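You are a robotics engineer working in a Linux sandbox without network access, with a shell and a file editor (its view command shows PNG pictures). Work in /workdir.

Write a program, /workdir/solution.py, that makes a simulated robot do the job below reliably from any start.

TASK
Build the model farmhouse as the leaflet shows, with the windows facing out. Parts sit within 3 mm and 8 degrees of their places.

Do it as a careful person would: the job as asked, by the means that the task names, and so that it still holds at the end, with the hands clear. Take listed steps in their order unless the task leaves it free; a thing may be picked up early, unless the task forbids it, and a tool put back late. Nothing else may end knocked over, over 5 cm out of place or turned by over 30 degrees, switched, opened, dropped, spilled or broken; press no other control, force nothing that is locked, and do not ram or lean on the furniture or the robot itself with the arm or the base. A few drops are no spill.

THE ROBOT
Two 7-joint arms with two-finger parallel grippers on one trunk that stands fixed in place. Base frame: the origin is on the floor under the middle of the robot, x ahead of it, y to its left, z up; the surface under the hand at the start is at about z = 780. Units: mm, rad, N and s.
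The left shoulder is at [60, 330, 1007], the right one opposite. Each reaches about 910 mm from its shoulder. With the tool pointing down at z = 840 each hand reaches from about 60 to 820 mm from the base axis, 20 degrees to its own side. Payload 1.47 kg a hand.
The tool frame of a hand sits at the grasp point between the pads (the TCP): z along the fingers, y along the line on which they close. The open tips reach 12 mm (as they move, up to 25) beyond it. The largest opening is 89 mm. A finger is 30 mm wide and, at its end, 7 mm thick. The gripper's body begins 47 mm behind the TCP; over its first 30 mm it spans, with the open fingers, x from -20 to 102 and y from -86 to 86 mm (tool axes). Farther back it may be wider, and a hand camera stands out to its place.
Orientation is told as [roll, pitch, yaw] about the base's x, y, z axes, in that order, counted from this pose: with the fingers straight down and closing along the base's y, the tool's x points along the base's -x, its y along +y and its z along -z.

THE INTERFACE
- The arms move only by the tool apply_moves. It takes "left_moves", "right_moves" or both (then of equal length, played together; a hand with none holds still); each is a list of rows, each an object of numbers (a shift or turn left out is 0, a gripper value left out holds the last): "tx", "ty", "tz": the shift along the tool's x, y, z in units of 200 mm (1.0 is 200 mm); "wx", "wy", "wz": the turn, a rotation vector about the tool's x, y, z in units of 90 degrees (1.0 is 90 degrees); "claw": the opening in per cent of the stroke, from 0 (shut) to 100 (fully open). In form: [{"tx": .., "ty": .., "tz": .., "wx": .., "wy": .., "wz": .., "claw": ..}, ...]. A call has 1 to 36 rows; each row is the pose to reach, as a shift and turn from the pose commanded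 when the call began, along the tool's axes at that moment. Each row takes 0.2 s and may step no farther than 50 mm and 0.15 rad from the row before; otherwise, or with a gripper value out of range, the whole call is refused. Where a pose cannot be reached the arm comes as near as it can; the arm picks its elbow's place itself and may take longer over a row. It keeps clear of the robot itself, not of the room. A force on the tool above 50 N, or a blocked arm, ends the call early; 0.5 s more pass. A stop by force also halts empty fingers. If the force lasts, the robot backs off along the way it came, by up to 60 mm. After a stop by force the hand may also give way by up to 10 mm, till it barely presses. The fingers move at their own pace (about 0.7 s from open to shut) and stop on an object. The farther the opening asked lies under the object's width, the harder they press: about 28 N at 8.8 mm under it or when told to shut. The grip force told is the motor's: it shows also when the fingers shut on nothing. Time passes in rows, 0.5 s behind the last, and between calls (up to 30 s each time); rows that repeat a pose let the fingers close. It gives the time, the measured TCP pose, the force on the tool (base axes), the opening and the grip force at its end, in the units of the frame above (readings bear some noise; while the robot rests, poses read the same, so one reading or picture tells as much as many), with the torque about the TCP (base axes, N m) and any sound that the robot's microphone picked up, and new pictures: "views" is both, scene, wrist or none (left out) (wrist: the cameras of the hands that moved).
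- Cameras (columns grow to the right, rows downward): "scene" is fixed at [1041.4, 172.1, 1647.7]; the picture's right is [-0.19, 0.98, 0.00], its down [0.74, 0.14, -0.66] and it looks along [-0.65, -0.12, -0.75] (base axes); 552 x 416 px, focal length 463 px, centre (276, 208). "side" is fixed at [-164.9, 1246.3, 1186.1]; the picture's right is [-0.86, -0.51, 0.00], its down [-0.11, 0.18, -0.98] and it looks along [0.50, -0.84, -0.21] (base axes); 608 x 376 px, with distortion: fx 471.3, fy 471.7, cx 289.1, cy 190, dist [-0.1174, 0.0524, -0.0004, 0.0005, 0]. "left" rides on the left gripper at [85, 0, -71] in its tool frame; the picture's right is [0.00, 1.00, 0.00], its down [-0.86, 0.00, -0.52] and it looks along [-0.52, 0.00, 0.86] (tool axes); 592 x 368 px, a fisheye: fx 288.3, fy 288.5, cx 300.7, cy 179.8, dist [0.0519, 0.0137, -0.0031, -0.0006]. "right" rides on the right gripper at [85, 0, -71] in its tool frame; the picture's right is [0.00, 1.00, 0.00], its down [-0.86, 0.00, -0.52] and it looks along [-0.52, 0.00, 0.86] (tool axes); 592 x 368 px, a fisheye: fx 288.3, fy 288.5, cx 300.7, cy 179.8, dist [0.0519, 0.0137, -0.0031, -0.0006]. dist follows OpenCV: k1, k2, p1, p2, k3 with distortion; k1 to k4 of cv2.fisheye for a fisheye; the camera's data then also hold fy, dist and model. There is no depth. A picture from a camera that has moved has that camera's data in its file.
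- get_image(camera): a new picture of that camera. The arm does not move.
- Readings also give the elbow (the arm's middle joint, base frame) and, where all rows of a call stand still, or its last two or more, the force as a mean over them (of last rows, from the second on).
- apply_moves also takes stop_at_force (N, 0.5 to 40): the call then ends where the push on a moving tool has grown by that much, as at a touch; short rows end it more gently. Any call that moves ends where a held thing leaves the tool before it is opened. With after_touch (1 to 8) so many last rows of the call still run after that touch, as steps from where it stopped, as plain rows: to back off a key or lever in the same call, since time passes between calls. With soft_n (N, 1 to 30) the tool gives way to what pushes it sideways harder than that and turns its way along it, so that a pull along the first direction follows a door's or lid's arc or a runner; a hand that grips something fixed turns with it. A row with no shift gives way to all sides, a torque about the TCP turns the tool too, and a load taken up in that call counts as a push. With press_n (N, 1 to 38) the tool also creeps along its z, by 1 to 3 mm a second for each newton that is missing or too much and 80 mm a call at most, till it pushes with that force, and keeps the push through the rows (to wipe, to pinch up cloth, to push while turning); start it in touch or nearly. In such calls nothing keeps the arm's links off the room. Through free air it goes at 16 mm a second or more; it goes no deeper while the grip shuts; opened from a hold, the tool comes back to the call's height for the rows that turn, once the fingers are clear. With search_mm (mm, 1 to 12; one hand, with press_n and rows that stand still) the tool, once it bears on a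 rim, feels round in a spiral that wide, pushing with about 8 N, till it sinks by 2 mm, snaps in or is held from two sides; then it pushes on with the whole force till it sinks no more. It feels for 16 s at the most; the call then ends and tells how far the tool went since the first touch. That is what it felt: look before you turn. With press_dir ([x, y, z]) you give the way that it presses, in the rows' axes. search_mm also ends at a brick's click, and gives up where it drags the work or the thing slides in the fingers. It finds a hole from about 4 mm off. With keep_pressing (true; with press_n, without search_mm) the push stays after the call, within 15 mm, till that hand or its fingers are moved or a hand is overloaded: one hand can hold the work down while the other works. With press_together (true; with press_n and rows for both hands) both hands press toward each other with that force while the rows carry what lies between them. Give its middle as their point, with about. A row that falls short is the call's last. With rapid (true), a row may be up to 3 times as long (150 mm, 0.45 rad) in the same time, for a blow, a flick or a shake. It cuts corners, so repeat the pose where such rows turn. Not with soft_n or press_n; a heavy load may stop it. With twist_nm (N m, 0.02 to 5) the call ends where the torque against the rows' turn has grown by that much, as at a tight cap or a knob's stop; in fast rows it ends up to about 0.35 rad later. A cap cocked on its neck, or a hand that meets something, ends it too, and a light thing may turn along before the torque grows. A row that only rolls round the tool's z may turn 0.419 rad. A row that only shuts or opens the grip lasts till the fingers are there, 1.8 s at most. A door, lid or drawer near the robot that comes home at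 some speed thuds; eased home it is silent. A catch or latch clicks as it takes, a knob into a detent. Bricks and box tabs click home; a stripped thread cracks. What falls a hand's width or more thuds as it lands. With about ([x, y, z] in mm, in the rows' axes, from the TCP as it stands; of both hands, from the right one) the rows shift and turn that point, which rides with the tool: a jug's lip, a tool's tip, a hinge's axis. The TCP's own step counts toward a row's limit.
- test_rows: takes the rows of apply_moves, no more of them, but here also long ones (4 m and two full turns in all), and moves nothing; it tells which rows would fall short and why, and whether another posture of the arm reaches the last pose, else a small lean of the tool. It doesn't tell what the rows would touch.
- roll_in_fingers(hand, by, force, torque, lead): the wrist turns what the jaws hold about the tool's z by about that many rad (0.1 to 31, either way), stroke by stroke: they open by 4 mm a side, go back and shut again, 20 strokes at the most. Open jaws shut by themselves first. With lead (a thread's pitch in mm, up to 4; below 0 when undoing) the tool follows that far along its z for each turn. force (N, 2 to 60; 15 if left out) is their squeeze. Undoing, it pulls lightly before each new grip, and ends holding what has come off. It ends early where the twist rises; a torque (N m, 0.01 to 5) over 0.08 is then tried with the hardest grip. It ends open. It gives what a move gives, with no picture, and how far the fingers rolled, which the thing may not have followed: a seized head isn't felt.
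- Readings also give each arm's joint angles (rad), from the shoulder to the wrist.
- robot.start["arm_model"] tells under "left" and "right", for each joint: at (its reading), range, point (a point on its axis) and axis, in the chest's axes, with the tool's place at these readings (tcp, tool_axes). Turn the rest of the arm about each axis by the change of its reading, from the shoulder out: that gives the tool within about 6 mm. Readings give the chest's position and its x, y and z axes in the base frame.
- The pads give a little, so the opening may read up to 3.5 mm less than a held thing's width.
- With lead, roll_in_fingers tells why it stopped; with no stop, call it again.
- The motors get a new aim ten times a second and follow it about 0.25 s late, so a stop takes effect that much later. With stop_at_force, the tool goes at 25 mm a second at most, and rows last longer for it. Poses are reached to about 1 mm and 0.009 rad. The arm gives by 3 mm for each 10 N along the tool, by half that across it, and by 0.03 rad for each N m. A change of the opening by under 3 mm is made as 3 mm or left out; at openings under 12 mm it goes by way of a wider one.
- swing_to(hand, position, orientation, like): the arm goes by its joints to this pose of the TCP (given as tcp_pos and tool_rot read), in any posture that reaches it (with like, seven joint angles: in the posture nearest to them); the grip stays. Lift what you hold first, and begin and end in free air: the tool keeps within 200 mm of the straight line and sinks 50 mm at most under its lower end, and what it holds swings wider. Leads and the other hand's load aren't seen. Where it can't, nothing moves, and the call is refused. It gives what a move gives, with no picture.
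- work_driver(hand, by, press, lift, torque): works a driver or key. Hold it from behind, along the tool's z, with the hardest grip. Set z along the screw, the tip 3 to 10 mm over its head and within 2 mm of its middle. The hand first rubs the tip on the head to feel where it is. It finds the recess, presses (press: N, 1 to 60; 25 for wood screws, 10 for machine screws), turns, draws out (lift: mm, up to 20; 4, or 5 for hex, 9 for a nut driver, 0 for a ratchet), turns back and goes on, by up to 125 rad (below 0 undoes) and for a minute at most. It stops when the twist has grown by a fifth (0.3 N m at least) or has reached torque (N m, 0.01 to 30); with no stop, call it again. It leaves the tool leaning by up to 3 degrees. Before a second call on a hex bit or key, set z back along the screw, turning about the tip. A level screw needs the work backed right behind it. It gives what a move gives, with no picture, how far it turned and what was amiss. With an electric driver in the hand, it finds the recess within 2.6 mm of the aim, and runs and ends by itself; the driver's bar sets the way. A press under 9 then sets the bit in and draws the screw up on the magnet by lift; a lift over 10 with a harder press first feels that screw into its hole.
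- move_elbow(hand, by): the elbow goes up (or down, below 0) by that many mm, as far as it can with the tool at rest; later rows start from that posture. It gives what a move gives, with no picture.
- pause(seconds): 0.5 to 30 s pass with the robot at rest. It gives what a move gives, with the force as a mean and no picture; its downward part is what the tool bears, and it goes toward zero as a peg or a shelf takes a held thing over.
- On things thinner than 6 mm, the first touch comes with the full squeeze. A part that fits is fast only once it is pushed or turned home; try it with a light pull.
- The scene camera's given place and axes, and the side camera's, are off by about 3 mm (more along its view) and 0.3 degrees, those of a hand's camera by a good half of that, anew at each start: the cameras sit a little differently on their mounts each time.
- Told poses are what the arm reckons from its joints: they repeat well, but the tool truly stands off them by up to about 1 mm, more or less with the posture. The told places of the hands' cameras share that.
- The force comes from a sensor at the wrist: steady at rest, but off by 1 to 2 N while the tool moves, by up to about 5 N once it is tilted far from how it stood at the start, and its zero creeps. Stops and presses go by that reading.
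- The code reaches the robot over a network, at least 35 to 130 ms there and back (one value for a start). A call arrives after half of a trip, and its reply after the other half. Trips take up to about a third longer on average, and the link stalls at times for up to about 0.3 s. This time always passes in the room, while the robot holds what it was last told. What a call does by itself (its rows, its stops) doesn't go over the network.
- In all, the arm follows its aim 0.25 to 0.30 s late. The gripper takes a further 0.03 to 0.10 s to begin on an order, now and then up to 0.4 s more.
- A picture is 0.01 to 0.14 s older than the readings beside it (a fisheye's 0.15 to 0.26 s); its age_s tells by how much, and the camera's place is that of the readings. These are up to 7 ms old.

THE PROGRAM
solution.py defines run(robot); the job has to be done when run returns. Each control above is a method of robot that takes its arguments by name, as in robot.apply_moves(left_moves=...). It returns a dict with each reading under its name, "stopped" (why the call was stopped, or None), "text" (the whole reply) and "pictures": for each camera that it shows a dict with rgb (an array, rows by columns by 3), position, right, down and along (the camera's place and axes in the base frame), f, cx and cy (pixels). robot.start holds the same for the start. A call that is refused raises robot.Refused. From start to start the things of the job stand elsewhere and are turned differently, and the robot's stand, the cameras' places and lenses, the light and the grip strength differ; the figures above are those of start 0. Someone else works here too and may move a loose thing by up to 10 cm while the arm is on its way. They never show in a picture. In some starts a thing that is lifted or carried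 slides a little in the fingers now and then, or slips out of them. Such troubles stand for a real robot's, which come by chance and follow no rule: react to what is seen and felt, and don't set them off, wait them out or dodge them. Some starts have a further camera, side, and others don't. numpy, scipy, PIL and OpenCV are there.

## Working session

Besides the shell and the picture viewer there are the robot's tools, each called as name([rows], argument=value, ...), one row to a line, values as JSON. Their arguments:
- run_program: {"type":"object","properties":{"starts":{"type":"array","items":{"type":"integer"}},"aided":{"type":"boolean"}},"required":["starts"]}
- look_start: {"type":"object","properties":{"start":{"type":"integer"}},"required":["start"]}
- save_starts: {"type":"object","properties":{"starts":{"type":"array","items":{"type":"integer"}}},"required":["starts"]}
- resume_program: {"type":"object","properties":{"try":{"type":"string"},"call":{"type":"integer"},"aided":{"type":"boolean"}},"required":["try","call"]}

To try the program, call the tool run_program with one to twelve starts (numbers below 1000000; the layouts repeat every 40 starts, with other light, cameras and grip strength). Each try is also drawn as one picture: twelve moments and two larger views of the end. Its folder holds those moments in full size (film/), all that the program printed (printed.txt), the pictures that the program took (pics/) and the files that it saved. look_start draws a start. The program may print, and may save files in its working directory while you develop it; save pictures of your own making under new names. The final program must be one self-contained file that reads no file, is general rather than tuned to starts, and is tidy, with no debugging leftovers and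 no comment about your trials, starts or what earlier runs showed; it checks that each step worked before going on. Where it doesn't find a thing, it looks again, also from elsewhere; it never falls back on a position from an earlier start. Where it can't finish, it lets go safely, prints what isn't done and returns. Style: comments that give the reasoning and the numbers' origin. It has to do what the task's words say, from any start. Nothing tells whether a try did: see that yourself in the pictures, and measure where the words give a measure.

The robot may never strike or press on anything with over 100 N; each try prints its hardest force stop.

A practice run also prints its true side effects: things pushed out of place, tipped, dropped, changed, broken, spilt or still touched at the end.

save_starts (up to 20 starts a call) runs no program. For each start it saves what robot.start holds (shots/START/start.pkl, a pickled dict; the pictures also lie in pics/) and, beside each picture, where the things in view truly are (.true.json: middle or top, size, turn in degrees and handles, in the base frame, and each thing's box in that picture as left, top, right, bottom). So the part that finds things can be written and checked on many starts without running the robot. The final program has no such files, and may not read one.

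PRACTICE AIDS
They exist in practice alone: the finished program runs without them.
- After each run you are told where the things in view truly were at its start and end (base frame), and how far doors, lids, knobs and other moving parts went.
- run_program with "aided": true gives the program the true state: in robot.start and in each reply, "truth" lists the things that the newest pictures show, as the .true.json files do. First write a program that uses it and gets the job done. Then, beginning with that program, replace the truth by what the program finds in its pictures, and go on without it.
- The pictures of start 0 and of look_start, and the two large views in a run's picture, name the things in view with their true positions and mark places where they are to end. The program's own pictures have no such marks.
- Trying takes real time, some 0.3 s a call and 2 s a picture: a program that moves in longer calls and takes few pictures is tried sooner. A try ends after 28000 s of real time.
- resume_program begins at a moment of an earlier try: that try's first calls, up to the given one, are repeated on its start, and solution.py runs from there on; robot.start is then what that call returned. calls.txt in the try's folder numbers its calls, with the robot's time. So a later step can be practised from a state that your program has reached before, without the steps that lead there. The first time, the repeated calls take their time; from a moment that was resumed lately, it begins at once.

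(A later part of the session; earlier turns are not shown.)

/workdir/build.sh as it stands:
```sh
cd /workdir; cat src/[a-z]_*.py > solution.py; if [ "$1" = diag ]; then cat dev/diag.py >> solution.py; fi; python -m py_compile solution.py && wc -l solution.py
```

```bash
cd /workdir && show(){ echo "=== $1 $2-$3"; awk -F'|' -v a=$2 -v b=$3 '{split($2,x,"]"); if (x[1]>=a && x[1]<=b) print}' runs/041_start$1/diag.txt | grep -vE "^\[[ 0-9|]*\]   (confirm house|test_rows)" | cut -c1-130; }; show 35 160 295 | sed 's/ row [0-9 ]*$//'
```

```text
=== 35 160-295
[ 336|160]   lower 0.0 off -0.1 -0.3 0.0 / -0.1 -0.1 0.2 F -0.6 0.1 0.1 -
[ 346|164]   load 0.46 -0.0 -0.2 0.4 / -0.0 0.2 0.2 gap 15.1
[ 346|164]   track 0.62 0.0 0.0 0.0 / 0.0 -0.1 -0.0
[ 346|164]   pull 0.4 0.2 0.0 / 0.0 0.0 -0.0
[ 348|165]   load 0.47 0.0 0.0 0.1 / -0.0 -0.0 0.0 gap 15.1
[ 348|165]   track 0.56 -0.2 -0.2 0.0 / 0.1 0.0 -0.0
[ 348|165]   pull 0.4 0.4 0.0 / -0.0 -0.0 0.0
[ 354|167]   lower 8.2 off -0.1 -0.4 -0.0 / 0.2 -0.2 -0.0 F -0.5 0.6 0.4 stopped in
[ 355|168]   rim -0.8
[ 359|170]   peck 3.2 tool-xy 0.5 -0.6 yaw -0.0
[ 363|171]   peck 0.5 tool-xy -0.5 0.4 yaw 0.4
[ 368|177]   straight 6 -0.8 0.1 -0.5 / -0.2 0.1 0.4 -> -0.2 -0.2 -0.4 / -0.2 0.2 -0.1 F -0.8 0.6 -0.5
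[ 375|182]   track 0.59 0.1 -0.2 -0.7 / -0.4 0.1 0.1
[ 375|182]   seat window beam 0.30 max 0.4 z -0.3..0.1 slant 45
[ 375|182] PLACED window beam seen off by 0.1 0.1 -0.1 / -0.6 0.1 -0.1 house 556.7 -47.1 789.3 -90.0
[ 385|186] GRASP left window beam at 572 405 799 cost 0.8 gap 23 tilt 8/0 lean 0 tip -15 -1 -9 -> 592 -47 864 real 565
[ 389|188]   confirm window beam 0.32 0.1 0.2 0.3 / -0.1 -0.1 0.0
[ 394|190]   lower 0.3 off -0.4 0.3 0.0 / 0.1 0.0 -0.3 F -0.1 0.7 -0.1 -
[ 400|194]   load 0.29 -1.0 -0.0 -0.1 / 0.0 0.2 -0.3 gap 15.6
[ 400|194]   track 0.60 -0.0 0.0 -0.0 / 0.0 0.0 0.0
[ 400|194]   pull 0.3 -0.4 0.0 / -0.0 0.0 -0.3
[ 403|195]   load 0.33 0.1 0.0 0.1 / -0.0 0.3 -0.0 gap 15.6
[ 403|195]   track 0.56 0.1 -0.1 0.0 / 0.1 0.1 -0.0
[ 403|195]   pull 0.2 -0.1 0.0 / -0.0 0.0 -0.2
[ 408|197]   lower 7.5 off 0.8 0.3 -0.0 / 0.4 -0.1 -0.1 F -0.3 0.6 0.7 stopped in
[ 410|198]   rim -1.5
[ 412|200]   peck 9.2 tool-xy -0.4 0.2 yaw -0.1
[ 415|201]   peck 8.6 tool-xy 0.3 -0.1 yaw -0.1
[ 417|202]   peck 8.8 tool-xy 0.0 -0.6 yaw -0.1
[ 419|203]   peck 11.0 tool-xy 0.3 0.6 yaw -0.1
[ 421|204]   peck 9.0 tool-xy -1.3 0.5 yaw -0.0
[ 424|205]   peck 9.0 tool-xy 1.3 -1.2 yaw -0.1
[ 425|206]   peck 10.0 tool-xy 0.5 0.1 yaw 0.4
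[ 428|207]   peck 8.7 tool-xy -0.2 -0.2 yaw -0.1
[ 430|208]   peck 8.2 tool-xy -1.3 0.7 yaw -0.1
[ 432|209]   load 0.32 -0.5 -0.1 1.8 / -0.0 0.5 -0.0 gap 15.6
[ 432|209]   track 0.56 0.0 -0.1 -0.4 / -0.3 0.1 -0.0
[ 432|209]   pull -0.0 -0.4 0.0 / -0.0 0.0 -0.1
[ 437|211]   lower 6.0 off 0.0 0.5 -0.0 / -0.3 0.3 -0.1 F -0.3 0.7 0.3 stopped in
[ 438|212]   rim -3.0
[ 442|214]   peck 8.3 tool-xy 0.2 -0.4 yaw -0.1
[ 444|215]   peck 8.3 tool-xy 0.5 -0.1 yaw -0.1
[ 446|216]   peck 8.2 tool-xy 0.1 -0.8 yaw -0.1
[ 448|217]   peck 8.8 tool-xy 0.6 1.1 yaw 0.5
[ 450|218]   peck 9.3 tool-xy -1.3 0.2 yaw -0.0
[ 452|219]   peck 9.6 tool-xy 0.6 -0.5 yaw -0.0
[ 454|220]   peck 8.1 tool-xy 0.6 0.6 yaw -0.0
[ 456|221]   peck 8.4 tool-xy -0.4 -0.8 yaw -0.0
[ 458|222]   peck 7.5 tool-xy -1.3 0.5 yaw -0.0
[ 460|223]   load 0.31 0.1 -0.0 -0.5 / -0.0 -0.4 -0.1 gap 15.6
[ 460|223]   track 0.55 0.1 0.0 -0.0 / -0.0 0.0 -0.0
[ 460|223]   pull -0.1 -0.5 0.0 / 0.0 0.0 -0.1
[ 465|225]   lower 6.1 off 0.1 0.2 -0.0 / 0.3 -0.3 0.1 F -0.4 0.7 -0.4 stopped in
[ 467|226]   rim -2.9
[ 470|228]   peck 8.6 tool-xy 0.2 -0.0 yaw -0.0
[ 472|229]   peck 9.0 tool-xy 0.4 -0.3 yaw 0.5
[ 474|230]   peck 8.9 tool-xy 0.4 -0.2 yaw -0.0
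[ 477|231]   peck 8.1 tool-xy 0.4 0.7 yaw -0.0
[ 479|232]   peck 8.6 tool-xy -1.4 0.5 yaw 0.1
[ 481|233]   peck 8.4 tool-xy 1.1 -0.6 yaw -0.4
[ 484|234]   peck 8.3 tool-xy 0.4 0.6 yaw 0.1
[ 486|235]   peck 9.3 tool-xy -0.8 -1.0 yaw 0.2
[ 489|236]   peck 7.8 tool-xy -0.5 0.8 yaw -0.4
[ 491|237]   peck 8.2 tool-xy 1.6 -0.2 yaw 0.2
[ 493|238]   peck 10.4 tool-xy -0.2 -1.3 yaw 0.2
[ 495|239]   peck 9.0 tool-xy 0.2 1.2 yaw -0.3
[ 498|240]   peck 7.7 tool-xy -1.9 0.5 yaw 0.2
[ 500|241]   peck 8.8 tool-xy 2.6 -1.3 yaw 0.2
[ 502|242]   peck 8.2 tool-xy 0.8 0.7 yaw -0.3
[ 504|243]   peck 9.0 tool-xy 1.3 -1.5 yaw 0.3
[ 506|244]   peck 8.9 tool-xy 0.4 1.0 yaw -0.2
[ 509|245]   peck 9.1 tool-xy -0.6 -1.0 yaw 0.3
[ 511|246]   peck 8.7 tool-xy -0.8 1.0 yaw -0.2
[ 514|247]   peck 9.3 tool-xy -1.7 -0.1 yaw -0.3
[ 516|248]   peck 7.8 tool-xy -1.7 0.7 yaw 0.3
[ 516|248] !! the window beam catches on the way into its place
[ 522|251]   load 0.39 -9.0 0.2 -0.2 / 0.0 -0.1 0.1 gap 15.6
[ 527|253]   lower 1.2 off -0.5 -0.5 0.0 / 0.0 -0.2 -0.1 F -0.6 0.6 0.5 stopped in
[ 532|257]   confirm window beam 0.50 0.0 0.1 -0.4 / 0.0 0.3 -0.1
[ 561|271] DETECT long beam cpu 12 0.54 at 510 87 797 up -0.00 0.00 1.00
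[ 561|271] FIND 5 views; missing []
[ 561|271] GRASP left window beam at 510 87 797 cost 0.6 gap 23 tilt 0/0 lean 0 tip 15 -1 -6 -> 593 -47 864 real 900
[ 578|273]   confirm window beam 0.61 0.4 0.2 0.6 / 0.0 -0.1 -0.2
[ 582|275]   lower -0.4 off -0.4 0.1 0.0 / 0.2 -0.3 -0.0 F -1.1 0.8 0.3 -
[ 590|279]   load 0.48 0.2 0.1 0.1 / -0.0 0.1 0.2 gap 15.1
[ 590|279]   track 0.58 -0.0 -0.0 0.1 / -0.0 0.1 0.0
[ 590|279]   pull -0.6 -0.7 0.0 / 0.0 0.0 -0.2
[ 592|280]   load 0.44 0.0 -0.0 0.1 / -0.0 -0.0 0.1 gap 15.1
[ 592|280]   track 0.55 -0.1 0.1 0.4 / -0.1 0.2 0.1
[ 592|280]   pull -0.8 -0.8 0.0 / -0.0 0.0 -0.3
[ 597|282]   lower 8.8 off -0.1 -0.2 0.0 / -0.0 0.0 -0.0 F -1.0 0.7 1.0 stopped in
[ 598|283]   rim -0.2
[ 603|285]   peck 0.7 tool-xy -0.1 -0.2 yaw -0.0
[ 605|287]   straight 2 0.8 1.0 -0.5 / -0.0 0.0 0.3 -> 0.3 -0.4 0.5 / -0.0 -0.0 -0.3 F -1.1 0.9 0.0
[ 612|292]   track 0.53 0.1 -0.1 -0.3 / -0.1 -0.1 -0.3
[ 612|292]   seat window beam 0.45 max 1.4 z -0.1..1.1 slant 44
[ 612|292] PLACED window beam seen off by 0.6 -0.7 0.5 / -0.7 0.4 -0.1 house 556.7 -46.9 789.5 -90.1
[ 612|292] GRASP left short beam at 630 206 798 cost 0.6 gap 22 tilt 0/1 lean 0 tip 0 0 -7 -> 557 -92 874 real 965
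[ 616|294]   confirm short beam 0.62 0.5 -0.5 -0.1 / -0.2 0.0 -0.1
```

```bash
cd /workdir && bash build.sh && python dev/lint.py; wc -l solution.py src/*; cp solution.py dev/solution_clean2.py; rm -rf dev/src_clean2; cp -r src dev/src_clean2; ls; ls runs 2>/dev/null | tail -5
```

```text
2086 solution.py
longest line 153 | triple blanks 0
2057 print(trouble)
2070 print(trouble)
2084 print(f'Not done: {failure}. Still to be set in: {", ".join(kind.name for kind in builder.wanted)}.')
  2086 solution.py
   214 src/a_geometry.py
   197 src/b_models.py
   148 src/c_view.py
   140 src/d_arm.py
   200 src/e_scene.py
   303 src/f_find.py
   246 src/g_plan.py
   230 src/h_handle.py
   408 src/i_job.py
  4172 total
__pycache__
build.sh
dev
lst.py
mont.py
pics
runs
shots
solution.py
src
start0
stats.py
041_start2026
041_start2032
041_start2039
041_start35
041_start38
```

```bash
cd /workdir && sed -n 1,420p solution.py
```

```text
"""Builds the model farmhouse as its leaflet shows.

The hand cameras survey the board, and shape models of the parts are fitted to the edges in their
pictures. For each step of the leaflet a grasp is chosen that suits both where a part lies and where
it goes; a part that is out of reach or the wrong way up is first laid elsewhere or handed over.
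Over the house one picture measures both the load and its place, and the last millimetres go by feel.
A step counts as done once the touch and a further picture agree that the part is seated. Whatever
slips or is moved is searched for again.
"""
import collections
import contextlib
import functools
import itertools

import cv2
import numpy as np
from scipy import ndimage
from scipy.spatial import ConvexHull
from scipy.spatial.transform import Rotation

# ----------------------------------------------------------------------------------------------
# Geometry. A pose is a 4 x 4 matrix; lengths are mm, angles are degrees unless said otherwise.
# ----------------------------------------------------------------------------------------------
X, Y, Z = np.eye(3)


def turn(axis, degrees):
    T = np.eye(4)
    T[:3, :3] = cv2.Rodrigues(np.radians(degrees) * np.asarray(axis, float))[0]
    return T


def shift(x=0.0, y=0.0, z=0.0):
    T = np.eye(4)
    T[:3, 3] = x, y, z
    return T


def inv(T):
    out = np.eye(4)
    out[:3, :3] = T[:3, :3].T
    out[:3, 3] = -T[:3, 3] @ T[:3, :3]
    return out


def apply(T, points):
    return np.asarray(points) @ T[:3, :3].T + T[:3, 3]


def unit(v):
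    v = np.asarray(v, float)
    return v / np.maximum(np.linalg.norm(v, axis=-1, keepdims=True), 1e-9)


def dot(a, b):
    return np.einsum('...i,...i->...', a, b)


def angle_of(cosine):
    return np.degrees(np.arccos(np.clip(cosine, -1, 1)))


def rotvec(R):
    return Rotation.from_matrix(R[:3, :3]).as_rotvec()


def nudge(T, step):
    """T shifted by step[:3] and turned about its own origin by step[3:] (rad), in outer axes."""
    out = T.copy()
    out[:3, :3] = cv2.Rodrigues(np.asarray(step[3:], float))[0] @ T[:3, :3]
    out[:3, 3] += step[:3]
    return out


def difference(A, B):
    """The step that nudges B onto A."""
    return np.concatenate([A[:3, 3] - B[:3, 3], rotvec(A[:3, :3] @ B[:3, :3].T)])


def apart(A, B):
    step = difference(A, B)
    return np.linalg.norm(step[:3]), np.degrees(np.linalg.norm(step[3:]))


def about(point, R):
    """The turn R, made about a point."""
    return shift(*point) @ R @ shift(*-np.asarray(point))


def grid(*axes):
    """All points of the grid over these axes; the last index runs over the coordinates."""
    return np.stack(np.meshgrid(*axes, indexing='ij'), -1).astype(float)


def heading(v):
    return np.degrees(np.arctan2(v[..., 1], v[..., 0]))


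def box(x, y, z, paint):
    """A single number stands for a range that is even about zero."""
    ranges = [(-r, r) if np.isscalar(r) else r for r in (x, y, z)]
    return np.array(list(itertools.product(*ranges)), float), paint


def prism(outline_xz, y, paint):
    ends = (-y, y) if np.isscalar(y) else y
    return np.array([(x, e, z) for x, z in outline_xz for e in ends], float), paint


def lathe(profile_rz, paint, x=0.0, y=0.0, sides=20):
    angles = np.arange(sides) * 2 * np.pi / sides
    return np.array([(x + r * np.cos(a), y + r * np.sin(a), z)
                     for r, z in profile_rz for a in angles]), paint


def posed(T, pieces):
    return [(apply(T, corners), paint) for corners, paint in pieces]


class Solid:
    """A union of convex pieces, each given as (corners, paint), for ray and distance queries."""

    def __init__(self, pieces):
        self.pieces = pieces
        self.hulls = [ConvexHull(corners) for corners, _ in pieces]
        planes = [h.equations[np.unique(h.equations.round(4) + 0.0, axis=0, return_index=True)[1]]
                  for h in self.hulls]
        self.starts = np.cumsum([0] + [len(p) for p in planes[:-1]])
        self.planes = np.vstack(planes).astype(np.float32)
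        self.corners = np.vstack([corners for corners, _ in pieces])
        self.low, self.high = self.corners.min(0), self.corners.max(0)
        self.middle = (self.low + self.high) / 2
        self.radius = np.linalg.norm(self.corners - self.middle, axis=1).max()

    def gaps(self, points):
        """Distance of each point from each piece (below 0 inside; too small off a corner)."""
        heights = self.planes[:, :3] @ points.T.astype(np.float32) + self.planes[:, 3:]
        return np.maximum.reduceat(heights, self.starts).T

    def hides(self, eye, points):
        """Which of the points have a piece between them and the eye."""
        hidden = np.zeros(len(points), bool)
        rays = points - eye
        nearest = np.clip(rays @ (self.middle - eye) / dot(rays, rays), 0, 1)
        close = np.linalg.norm(eye + nearest[:, None] * rays - self.middle, axis=1) < self.radius
        if close.any():
            slope = self.planes[:, :3] @ rays[close].T.astype(np.float32)
            slope[np.abs(slope) < 1e-6] = 1e-6
            crossing = -(self.planes[:, :3] @ eye.astype(np.float32) + self.planes[:, 3])[:, None] / slope
            enter = np.maximum.reduceat(np.where(slope < 0, crossing, 0), self.starts)
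            leave = np.minimum.reduceat(np.where(slope > 0, crossing, 1), self.starts)
            hidden[close] = (np.maximum(enter, 0) < np.minimum(leave, 1)).any(0)
        return hidden


class Shape(Solid):
    """A solid with sample points on its edges (to fit it to pictures) and on its faces."""

    def __init__(self, pieces, spacing=2.5):
        super().__init__(pieces)
        self.paints = np.array([paint for _, paint in pieces])
        self._sample_edges(spacing)
        self._sample_faces(spacing)

    def _cover(self, points, owner):
        """The other piece that each point lies in, or -1."""
        gaps = self.gaps(points)
        gaps[np.arange(len(points)), owner] = 1
        return np.where(gaps.min(1) < 0, gaps.argmin(1), -1)

    def _sample_edges(self, spacing):
        rows, first = [], 0
        for k, hull in enumerate(self.hulls):
            for i, j in {(min(i, j), max(i, j)) for i, near in enumerate(hull.neighbors) for j in near}:
                normals = hull.equations[[i, j], :3]
                if normals[0] @ normals[1] > 0.9999:
                    continue
                a, b = np.intersect1d(hull.simplices[i], hull.simplices[j])
                along = hull.points[b] - hull.points[a]
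                inward, widths = [], []
                for plane, other in ((hull.equations[i], normals[1]), (hull.equations[j], normals[0])):
                    way = unit(np.cross(plane[:3], along))
                    inward.append(-way if way @ other > 0 else way)
                    face = hull.points[np.abs(hull.points @ plane[:3] + plane[3]) < 1e-3]
                    widths.append(((face - hull.points[a]) @ inward[-1]).max())
                count = max(1, round(np.linalg.norm(along) / spacing))
                rows += [(first + a, first + b, (n + 0.5) / count, k, normals, inward, widths) for n in range(count)]
            first += len(hull.points)
        a, b, share, owner, normals, inward, widths = map(np.array, zip(*rows))
        points = self.corners[a] + share[:, None] * (self.corners[b] - self.corners[a])
        # An edge shows where both its faces lie bare, or where one runs into another paint.
        cover = np.stack([self._cover(points + 0.1 * normals[:, f] + 0.15 * inward[:, f], owner) for f in (0, 1)], 1)
        bare = cover < 0
        seam = (bare.sum(1) == 1) & (self.paints[cover.max(1)] != self.paints[owner])
        keep = bare.all(1) | seam
        self.edge, self.edge_way = points[keep], unit(self.corners[b] - self.corners[a])[keep]
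        self.edge_normals, self.edge_widths, self.edge_bare = normals[keep], widths[keep], bare[keep]
        self.edge_out = unit(((normals + inward * seam[:, None, None]) * bare[..., None]).sum(1))[keep]
        self.edge_sharp = dot(normals[:, 0], normals[:, 1])[keep] < np.cos(np.radians(33))

    def _sample_faces(self, spacing):
        random = np.random.default_rng(0)
        points, normals, owner = [], [], []
        for k, hull in enumerate(self.hulls):
            corners = hull.points[hull.simplices]
            area = np.linalg.norm(np.cross(corners[:, 1] - corners[:, 0], corners[:, 2] - corners[:, 0]), axis=1) / 2
            count = int(area.sum() / (1.2 * spacing) ** 2) + 4
            face = np.searchsorted(np.cumsum(area), (np.arange(count) + 0.5) / count * area.sum())
            points.append(np.einsum('ij,ijk->ik', random.dirichlet((1, 1, 1), count), corners[face]))
            normals.append(hull.equations[face, :3])
            owner.append(np.full(count, k))
        points, normals, owner = map(np.concatenate, (points, normals, owner))
        keep = self._cover(points + 0.1 * normals, owner) < 0
        self.face, self.face_normal, self.face_paint = points[keep], normals[keep], self.paints[owner[keep]]


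# ----------------------------------------------------------------------------------------------
# The kit. Sizes were measured in close pictures. They are those of the edges as they show, which
# the bevels put up to 0.7 mm inside the true size.
# ----------------------------------------------------------------------------------------------
BOTH = (-1, 1)
TABLE_Z, MAT_Z = 780.0, 789.0
# A paint's tone on a level face, as logarithms against the mat's: brightness, red over green, green over blue.
PAINTS = {'pine': (0.47, 0.39, 0.15), 'larch': (0.02, 0.57, 0.2), 'dark': (-0.25, 0.42, 0.0), 'lawn': (0.12, 0.08, 0.29),
          'white': (0.72, 0.23, -0.1), 'stone': (0.1, 0.22, -0.1), 'slate': (0.1, 0.28, -0.1), 'water': (0.4, -0.18, -0.4),
          'red': (0.0, 1.1, -0.08)}
UPRIGHT, ON_SIDE, ON_END = np.eye(4), turn(X, 90), turn(Y, 90)


def beam(length, paint):
    """14 wide and 18 high, with a notch 16 wide in top and bottom, 10 from either end."""
    inner, outer, end = length / 2 - 26.1, length / 2 - 10.15, length / 2 - 0.5
    return [box(inner, 6.75, 8.3, paint),
            *(box((s * inner, s * outer), 6.75, 4.0, paint) for s in BOTH),
            *(box((s * outer, s * end), 6.75, 8.3, paint) for s in BOTH)]


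def spins(count):
    return [turn(Z, 360 * k / count) for k in range(count)]


def pinch(spin, width, across, heights):
    """A way to hold a part. In axes turned by spin the pads close along y, width apart, on the
    patch that spans the ranges across (x) and heights (z)."""
    x, z = (np.linspace(*r, 1 + int(r[1] - r[0])) for r in (across, heights))
    return spin, width, grid(x, 0, z).reshape(-1, 3)


class Kind:
    """twins are the turns that leave the part the same; rests are the ways it can lie. sought is
    the shape by which it is searched for, if that is not its own."""

    def __init__(self, name, pieces, twins, rests=(UPRIGHT,), pinches=(), spacing=2.0, sought=None):
        self.name, self.twins, self.rests, self.pinches = name, np.array(twins), rests, pinches
        self.shape = Shape(pieces, spacing)
        self.sought = sought or self.shape
        self.ups = np.concatenate([(rest @ self.twins)[:, 2, :3] for rest in rests])

    def rest_angle(self, T):
        """How far the part at T leans from the nearest way that it can lie."""
        return angle_of((self.ups @ T[2, :3]).max())

    def same_way_up(self, T, other):
        return ((T @ self.twins)[:, 2, :3] @ other[2, :3]).max() > 0.7

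    def is_upright(self, T):
        return self.same_way_up(T, UPRIGHT)

    def twin_near(self, T, other):
        """The same placing of the part as T, written so that it is turned least from other."""
        return max(T @ self.twins, key=lambda same: np.sum(same[:3, :3] * other[:3, :3]))

    def misfit(self, T, other):
        """How far apart two placings are: the mm between their middles, and the degrees."""
        middle = shift(*self.shape.middle)
        distance, angle = apart(self.twin_near(T, other) @ middle, other @ middle)
        is_round = len(self.twins) > 4
        return distance, angle_of(T[:3, 2] @ other[:3, 2]) if is_round else angle

    def levelled(self, T, pivot):
        """T turned about the pivot into the nearest way that the part can lie."""
        up = T[:3, :3] @ self.ups[(self.ups @ T[2, :3]).argmax()]
        return about(pivot, turn(unit(np.cross(up, Z)), self.rest_angle(T))) @ T

    def settled(self, T):
        """T made level, if it is within the pictures' error (2 mm) of a way that the part can lie."""
        level = self.levelled(T, apply(T, self.shape.middle))
        return level if np.abs(apply(level, self.shape.corners) - apply(T, self.shape.corners)).max() < 2 else T


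FLIPS = [UPRIGHT, turn(Y, 180), turn(Z, 180), turn(X, 180)]
SHORT = Kind('short beam', beam(108, 'pine'), FLIPS, [UPRIGHT, ON_SIDE],
             [pinch(UPRIGHT, 14, (-53.5, 53.5), (-8, 8)), pinch(ON_SIDE, 18, (-28, 28), (-6.5, 6.5))])
LONG = Kind('long beam', beam(128, 'larch'), FLIPS, [UPRIGHT, ON_SIDE],
            [pinch(UPRIGHT, 14, (-63.5, 63.5), (-8, 8)), pinch(ON_SIDE, 18, (-38, 38), (-6.5, 6.5))])
# The windows stand 1.3 mm proud, so a pad has to lie on one of them fully or the beam sits askew.
WINDOW = Kind('window beam', [*beam(128, 'larch'), *(box((s * 14.2, s * 24), (-7.3, -6.75), 6, 'window') for s in BOTH)],
              FLIPS[:2], [UPRIGHT, ON_SIDE, inv(ON_SIDE)],
              [*(pinch(shift(s * 19, -0.65), 15.3, (-5, 5), (-8, 8)) for s in BOTH), LONG.pinches[1]])
GABLE = Kind('gable', [prism([(-63.7, 4.7), (-63.7, 11.4), (0, 39.8), (63.7, 11.4), (63.7, 4.7)], 6.9, 'larch'),
                       box(37.9, 6.9, (0, 4.7), 'larch'), *(box((s * 53.9, s * 63.7), 6.9, (0, 4.7), 'larch') for s in BOTH)],
             spins(2), [UPRIGHT, ON_SIDE],
             [pinch(UPRIGHT, 14, (-62, 62), (1, 37)), pinch(shift(z=20) @ ON_SIDE, 40, (-1, 1), (-6.5, 6.5))])
TROUGH = Kind('trough', [box(8.5, 22.3, (0, 17.7), 'stone'), box(5.9, 18.9, (17.7, 18), 'water')],
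              spins(2), [UPRIGHT, ON_END, turn(X, 180)],
              [pinch(turn(Z, 90), 18, (-22, 22), (1, 17)), pinch(UPRIGHT, 46, (-8, 8), (1, 17))], 1.5)
# The rail is toward -y; the two holes go over the pins of the ledge.
BALCONY = Kind('balcony', [box(35.5, 10.7, (0, 3.7), 'dark'), box(35.5, (-10.7, -7.1), (3.7, 21.5), 'dark'),
                           *(box((s * 32, s * 35.5), (-7.1, 10.7), (3.7, 21.5), 'dark') for s in BOTH),
                           *(lathe([(3.2, 3.7), (3.2, 4)], 'hole', s * 20, 1, 12) for s in BOTH)],
               spins(1), [UPRIGHT, ON_SIDE, inv(ON_SIDE), turn(X, 180)], [pinch(turn(Z, 90), 72, (-10, 10), (1, 21))], 1.5)
CHIMNEY = Kind('chimney', [box(8.9, 8.9, (0, 29), 'white'), box(9.7, 9.7, (29, 32.4), 'red')],
               spins(4), [UPRIGHT, ON_SIDE, turn(X, 180)], [pinch(spin, 19.4, (-9, 9), (14, 32)) for spin in spins(4)[:2]], 1.5)
TURRET = Kind('turret', [lathe([(10, 0), (10, 11.5)], 'larch'), lathe([(9, 11.5), (9, 28.6)], 'larch'),
                         lathe([(10, 28.6), (10, 32.6)], 'larch'), lathe([(2.6, 32.6), (2.6, 41.3)], 'pine', sides=12)],
              spins(12), [UPRIGHT, ON_SIDE], [pinch(spin, 20, (0, 0), (1, 32)) for spin in spins(12)[:6]], 1.5)
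SPIRE = Kind('spire', [lathe([(12.4, 0), (12.4, 9.1), (5.1, 20.8)], 'red'), lathe([(5.1, 20.8), (1, 34.7)], 'red')],
             spins(12), [UPRIGHT, turn(X, 113)], [pinch(spin, 24.8, (0, 0), (1, 9)) for spin in spins(12)[:6]], 1.5)
# The ridge runs along y, with the turret's pin toward -y. The block below drops between the gables.
ROOF = Kind('roof', [*(prism([(0, 30.6), (0, 35.8), (s * 77.9, 1.7), (s * 75.5, -2.9)], 65.8, 'slate') for s in BOTH),
                     box(7.7, 65.6, (32, 47.2), 'dark'), lathe([(2.6, 47.2), (2.6, 57.2)], 'pine', 0, -40, 12),
                     prism([(29, 21), (47, 13), (47, 27.5), (29, 27.5)], (25, 43), 'white'),
                     box((34.2, 41.8), (30.2, 37.8), (27.5, 37.4), 'pine'), box(10, 28, (16, 27), 'pine')],
            spins(1), [UPRIGHT], [pinch(turn(Z, 90), 16, (-30, 30), (36, 47))], 3.0)
# The origin is at the foot of the walls' middle. The balcony's ledge is toward -y, the trough's pit toward +x.
BASE = Kind('base', [*(box(x, (-87.9, 59.5), (0, 11.5), 'lawn') for x in ((-97.7, 69.8), (90.2, 97.7))),
                     *(box((69.8, 90.2), y, (0, z), 'lawn') for y, z in (((-87.9, -76.2), 11.5), ((-76.2, -27.8), 7), ((-27.8, 59.5), 11.5))),
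                     box(52.6, 42.8, (11.5, 47.3), 'white'),
                     *(piece for s in BOTH for piece in posed(shift(s * 46, 0, 47.7) @ turn(Z, 90), beam(108, 'pine'))),
                     box(33.8, (-69.8, -42.8), (42.9, 47.5), 'dark'),
                     *(lathe([(2, 47.5), (2, 55.5)], 'pine', s * 20, -57, 12) for s in BOTH)], spins(1), spacing=3.0)
# Two parts have the same outline whichever way up they lie. What tells is where the flowers and the water
# are: these patches, each with the red over green (see PAINTS) of the part's body and its own.
MARKS = {BALCONY: (Shape([box(31, (-11.3, -11.29), (17.5, 20), 'red')], 1.0), 0.4, 0.75),
         TROUGH: (Shape([box(4, 17, (18.2, 18.21), 'water')], 1.0), 0.22, -0.18)}
LOGS, COURSE = (SHORT, LONG, WINDOW, GABLE), 9


def pair(kind, offset, z):
    """Two parts opposite each other, each with its -y side facing out."""
    return [(kind, turn(Z, yaw) @ shift(0, -offset, z)) for yaw in ((90, 270) if kind is SHORT else (0, 180))]


# The leaflet's steps in their order: each part and its place on the base. Each course of beams is
# 9 mm higher than the last.
STEPS = [(TROUGH, shift(80, -52, 7)), (BALCONY, shift(0, -58, 47.8)),
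         *pair(LONG, 36, 56.8), *pair(SHORT, 46, 65.8), *pair(WINDOW, 36, 74.8), *pair(SHORT, 46, 83.8),
         *pair(LONG, 36, 92.8), *pair(SHORT, 46, 101.8), *pair(GABLE, 36, 102), (ROOF, shift(z=111.4)),
         (TURRET, shift(0, -40, 158.8)), (CHIMNEY, shift(38, 34, 139.1)), (SPIRE, shift(0, -40, 191.6))]
# The last three go on the pins of these parts.
BEARERS = {TURRET: ROOF, CHIMNEY: ROOF, SPIRE: TURRET}

# The board that the kit lies on (origin amid its top) and the leaflet's sheet (origin amid its foot).
BOARD = Shape([box(134.5, 459.5, (TABLE_Z - MAT_Z, 0), 'pine')], 8.0)
MAT = Shape([box(128.5, 453.5, (-0.3, 0), 'mat')], 8.0)
LEAFLET = Shape([box((0, 2), 214, (0, 299), 'white')], 8.0)
LEAFLET_PLACE = shift(154, -36, TABLE_Z + 2 - MAT_Z) @ turn(Y, 23)


# ----------------------------------------------------------------------------------------------
# The hand, in tool axes, measured in pictures that one hand took of the other.
# ----------------------------------------------------------------------------------------------
FULL_GAP = 88.7
CAMERA = shift(85, 0, -71) @ turn(Y, -31.15) @ turn(Z, 90)
DOWN = turn(Y, 180)


def tip_of(gap):
    """How far the tips reach beyond the TCP: the fingers swing on links of 55 mm."""
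    return np.sqrt(55 ** 2 - (gap / 2 - 8.9) ** 2) - 30.04


def fingers(gap):
    """Each has a pad, a plate behind it and a rib behind that, all with rounded corners."""
    tip, pieces = tip_of(gap), []
    for half, back, front, radius, layer in ((14.7, 39.3, 1.1, 2.8, (0.15, 1.7)), (16.2, 40.8, 0.15, 4, (1.7, 6.9)),
                                             (7.9, 45, 9.6, 3.2, (6.9, 14))):
        side = [(half, radius - back), (half - radius, -back), (half, -front - radius),
                (half - 0.29 * radius, -front - 0.29 * radius), (half - radius, -front)]
        outline = [(s * x, tip + z) for s in BOTH for x, z in side]
        pieces += [prism(outline, s * (gap / 2 + np.array(layer)), 'finger') for s in BOTH]
    return pieces


def linkage(gap):
    h, t = gap / 2, tip_of(gap)
    outline = [(h, t - 40), (h + 5, t - 34), (h + 17, t - 34), (h + 50, t - 66), (h + 44, t - 86), (12, -70), (12, -60)]
    return [(np.array([(x, s * y, z) for x in (-15, 15) for y, z in outline]), 'link') for s in BOTH]


BODY = [box((-24, 33), 53, (-100, -44), 'body'), box(38, 56, (-185, -100), 'body'), box((-58, -35), 25, (-120, -80), 'body'),
        prism([(38, -128), (38, -105), (76, -65), (100, -65), (110, -85), (100, -100)], 14, 'body'),
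        lathe([(50, -300), (50, -185)], 'body', sides=10)]


@functools.cache
def hand(gap):
    """The hand at a whole number of mm of opening."""
    return Solid(fingers(gap) + linkage(gap) + BODY)


@functools.cache
def hand_as_part(gap):
    """For the other hand to keep clear of; 3 mm wider, since either arm may truly stand 1 mm off."""
    return Kind('hand', [(corners + 3 * np.sign(corners) * X, paint) for corners, paint in hand(gap).pieces], spins(1), spacing=4.0)


@functools.cache
def hand_in_view(gap):
    """The part of it that its own camera sees."""
    return Solid(fingers(gap) + linkage(gap) + BODY[:1])


# ----------------------------------------------------------------------------------------------
# Pictures, and fitting a shape's edges to them.
# ----------------------------------------------------------------------------------------------
class View:
    """One picture of a hand camera that stood at pose. blockers are the (solid, pose) pairs of
    the hand and its load, which may stand in the picture. cast is the camera's colour cast."""
```

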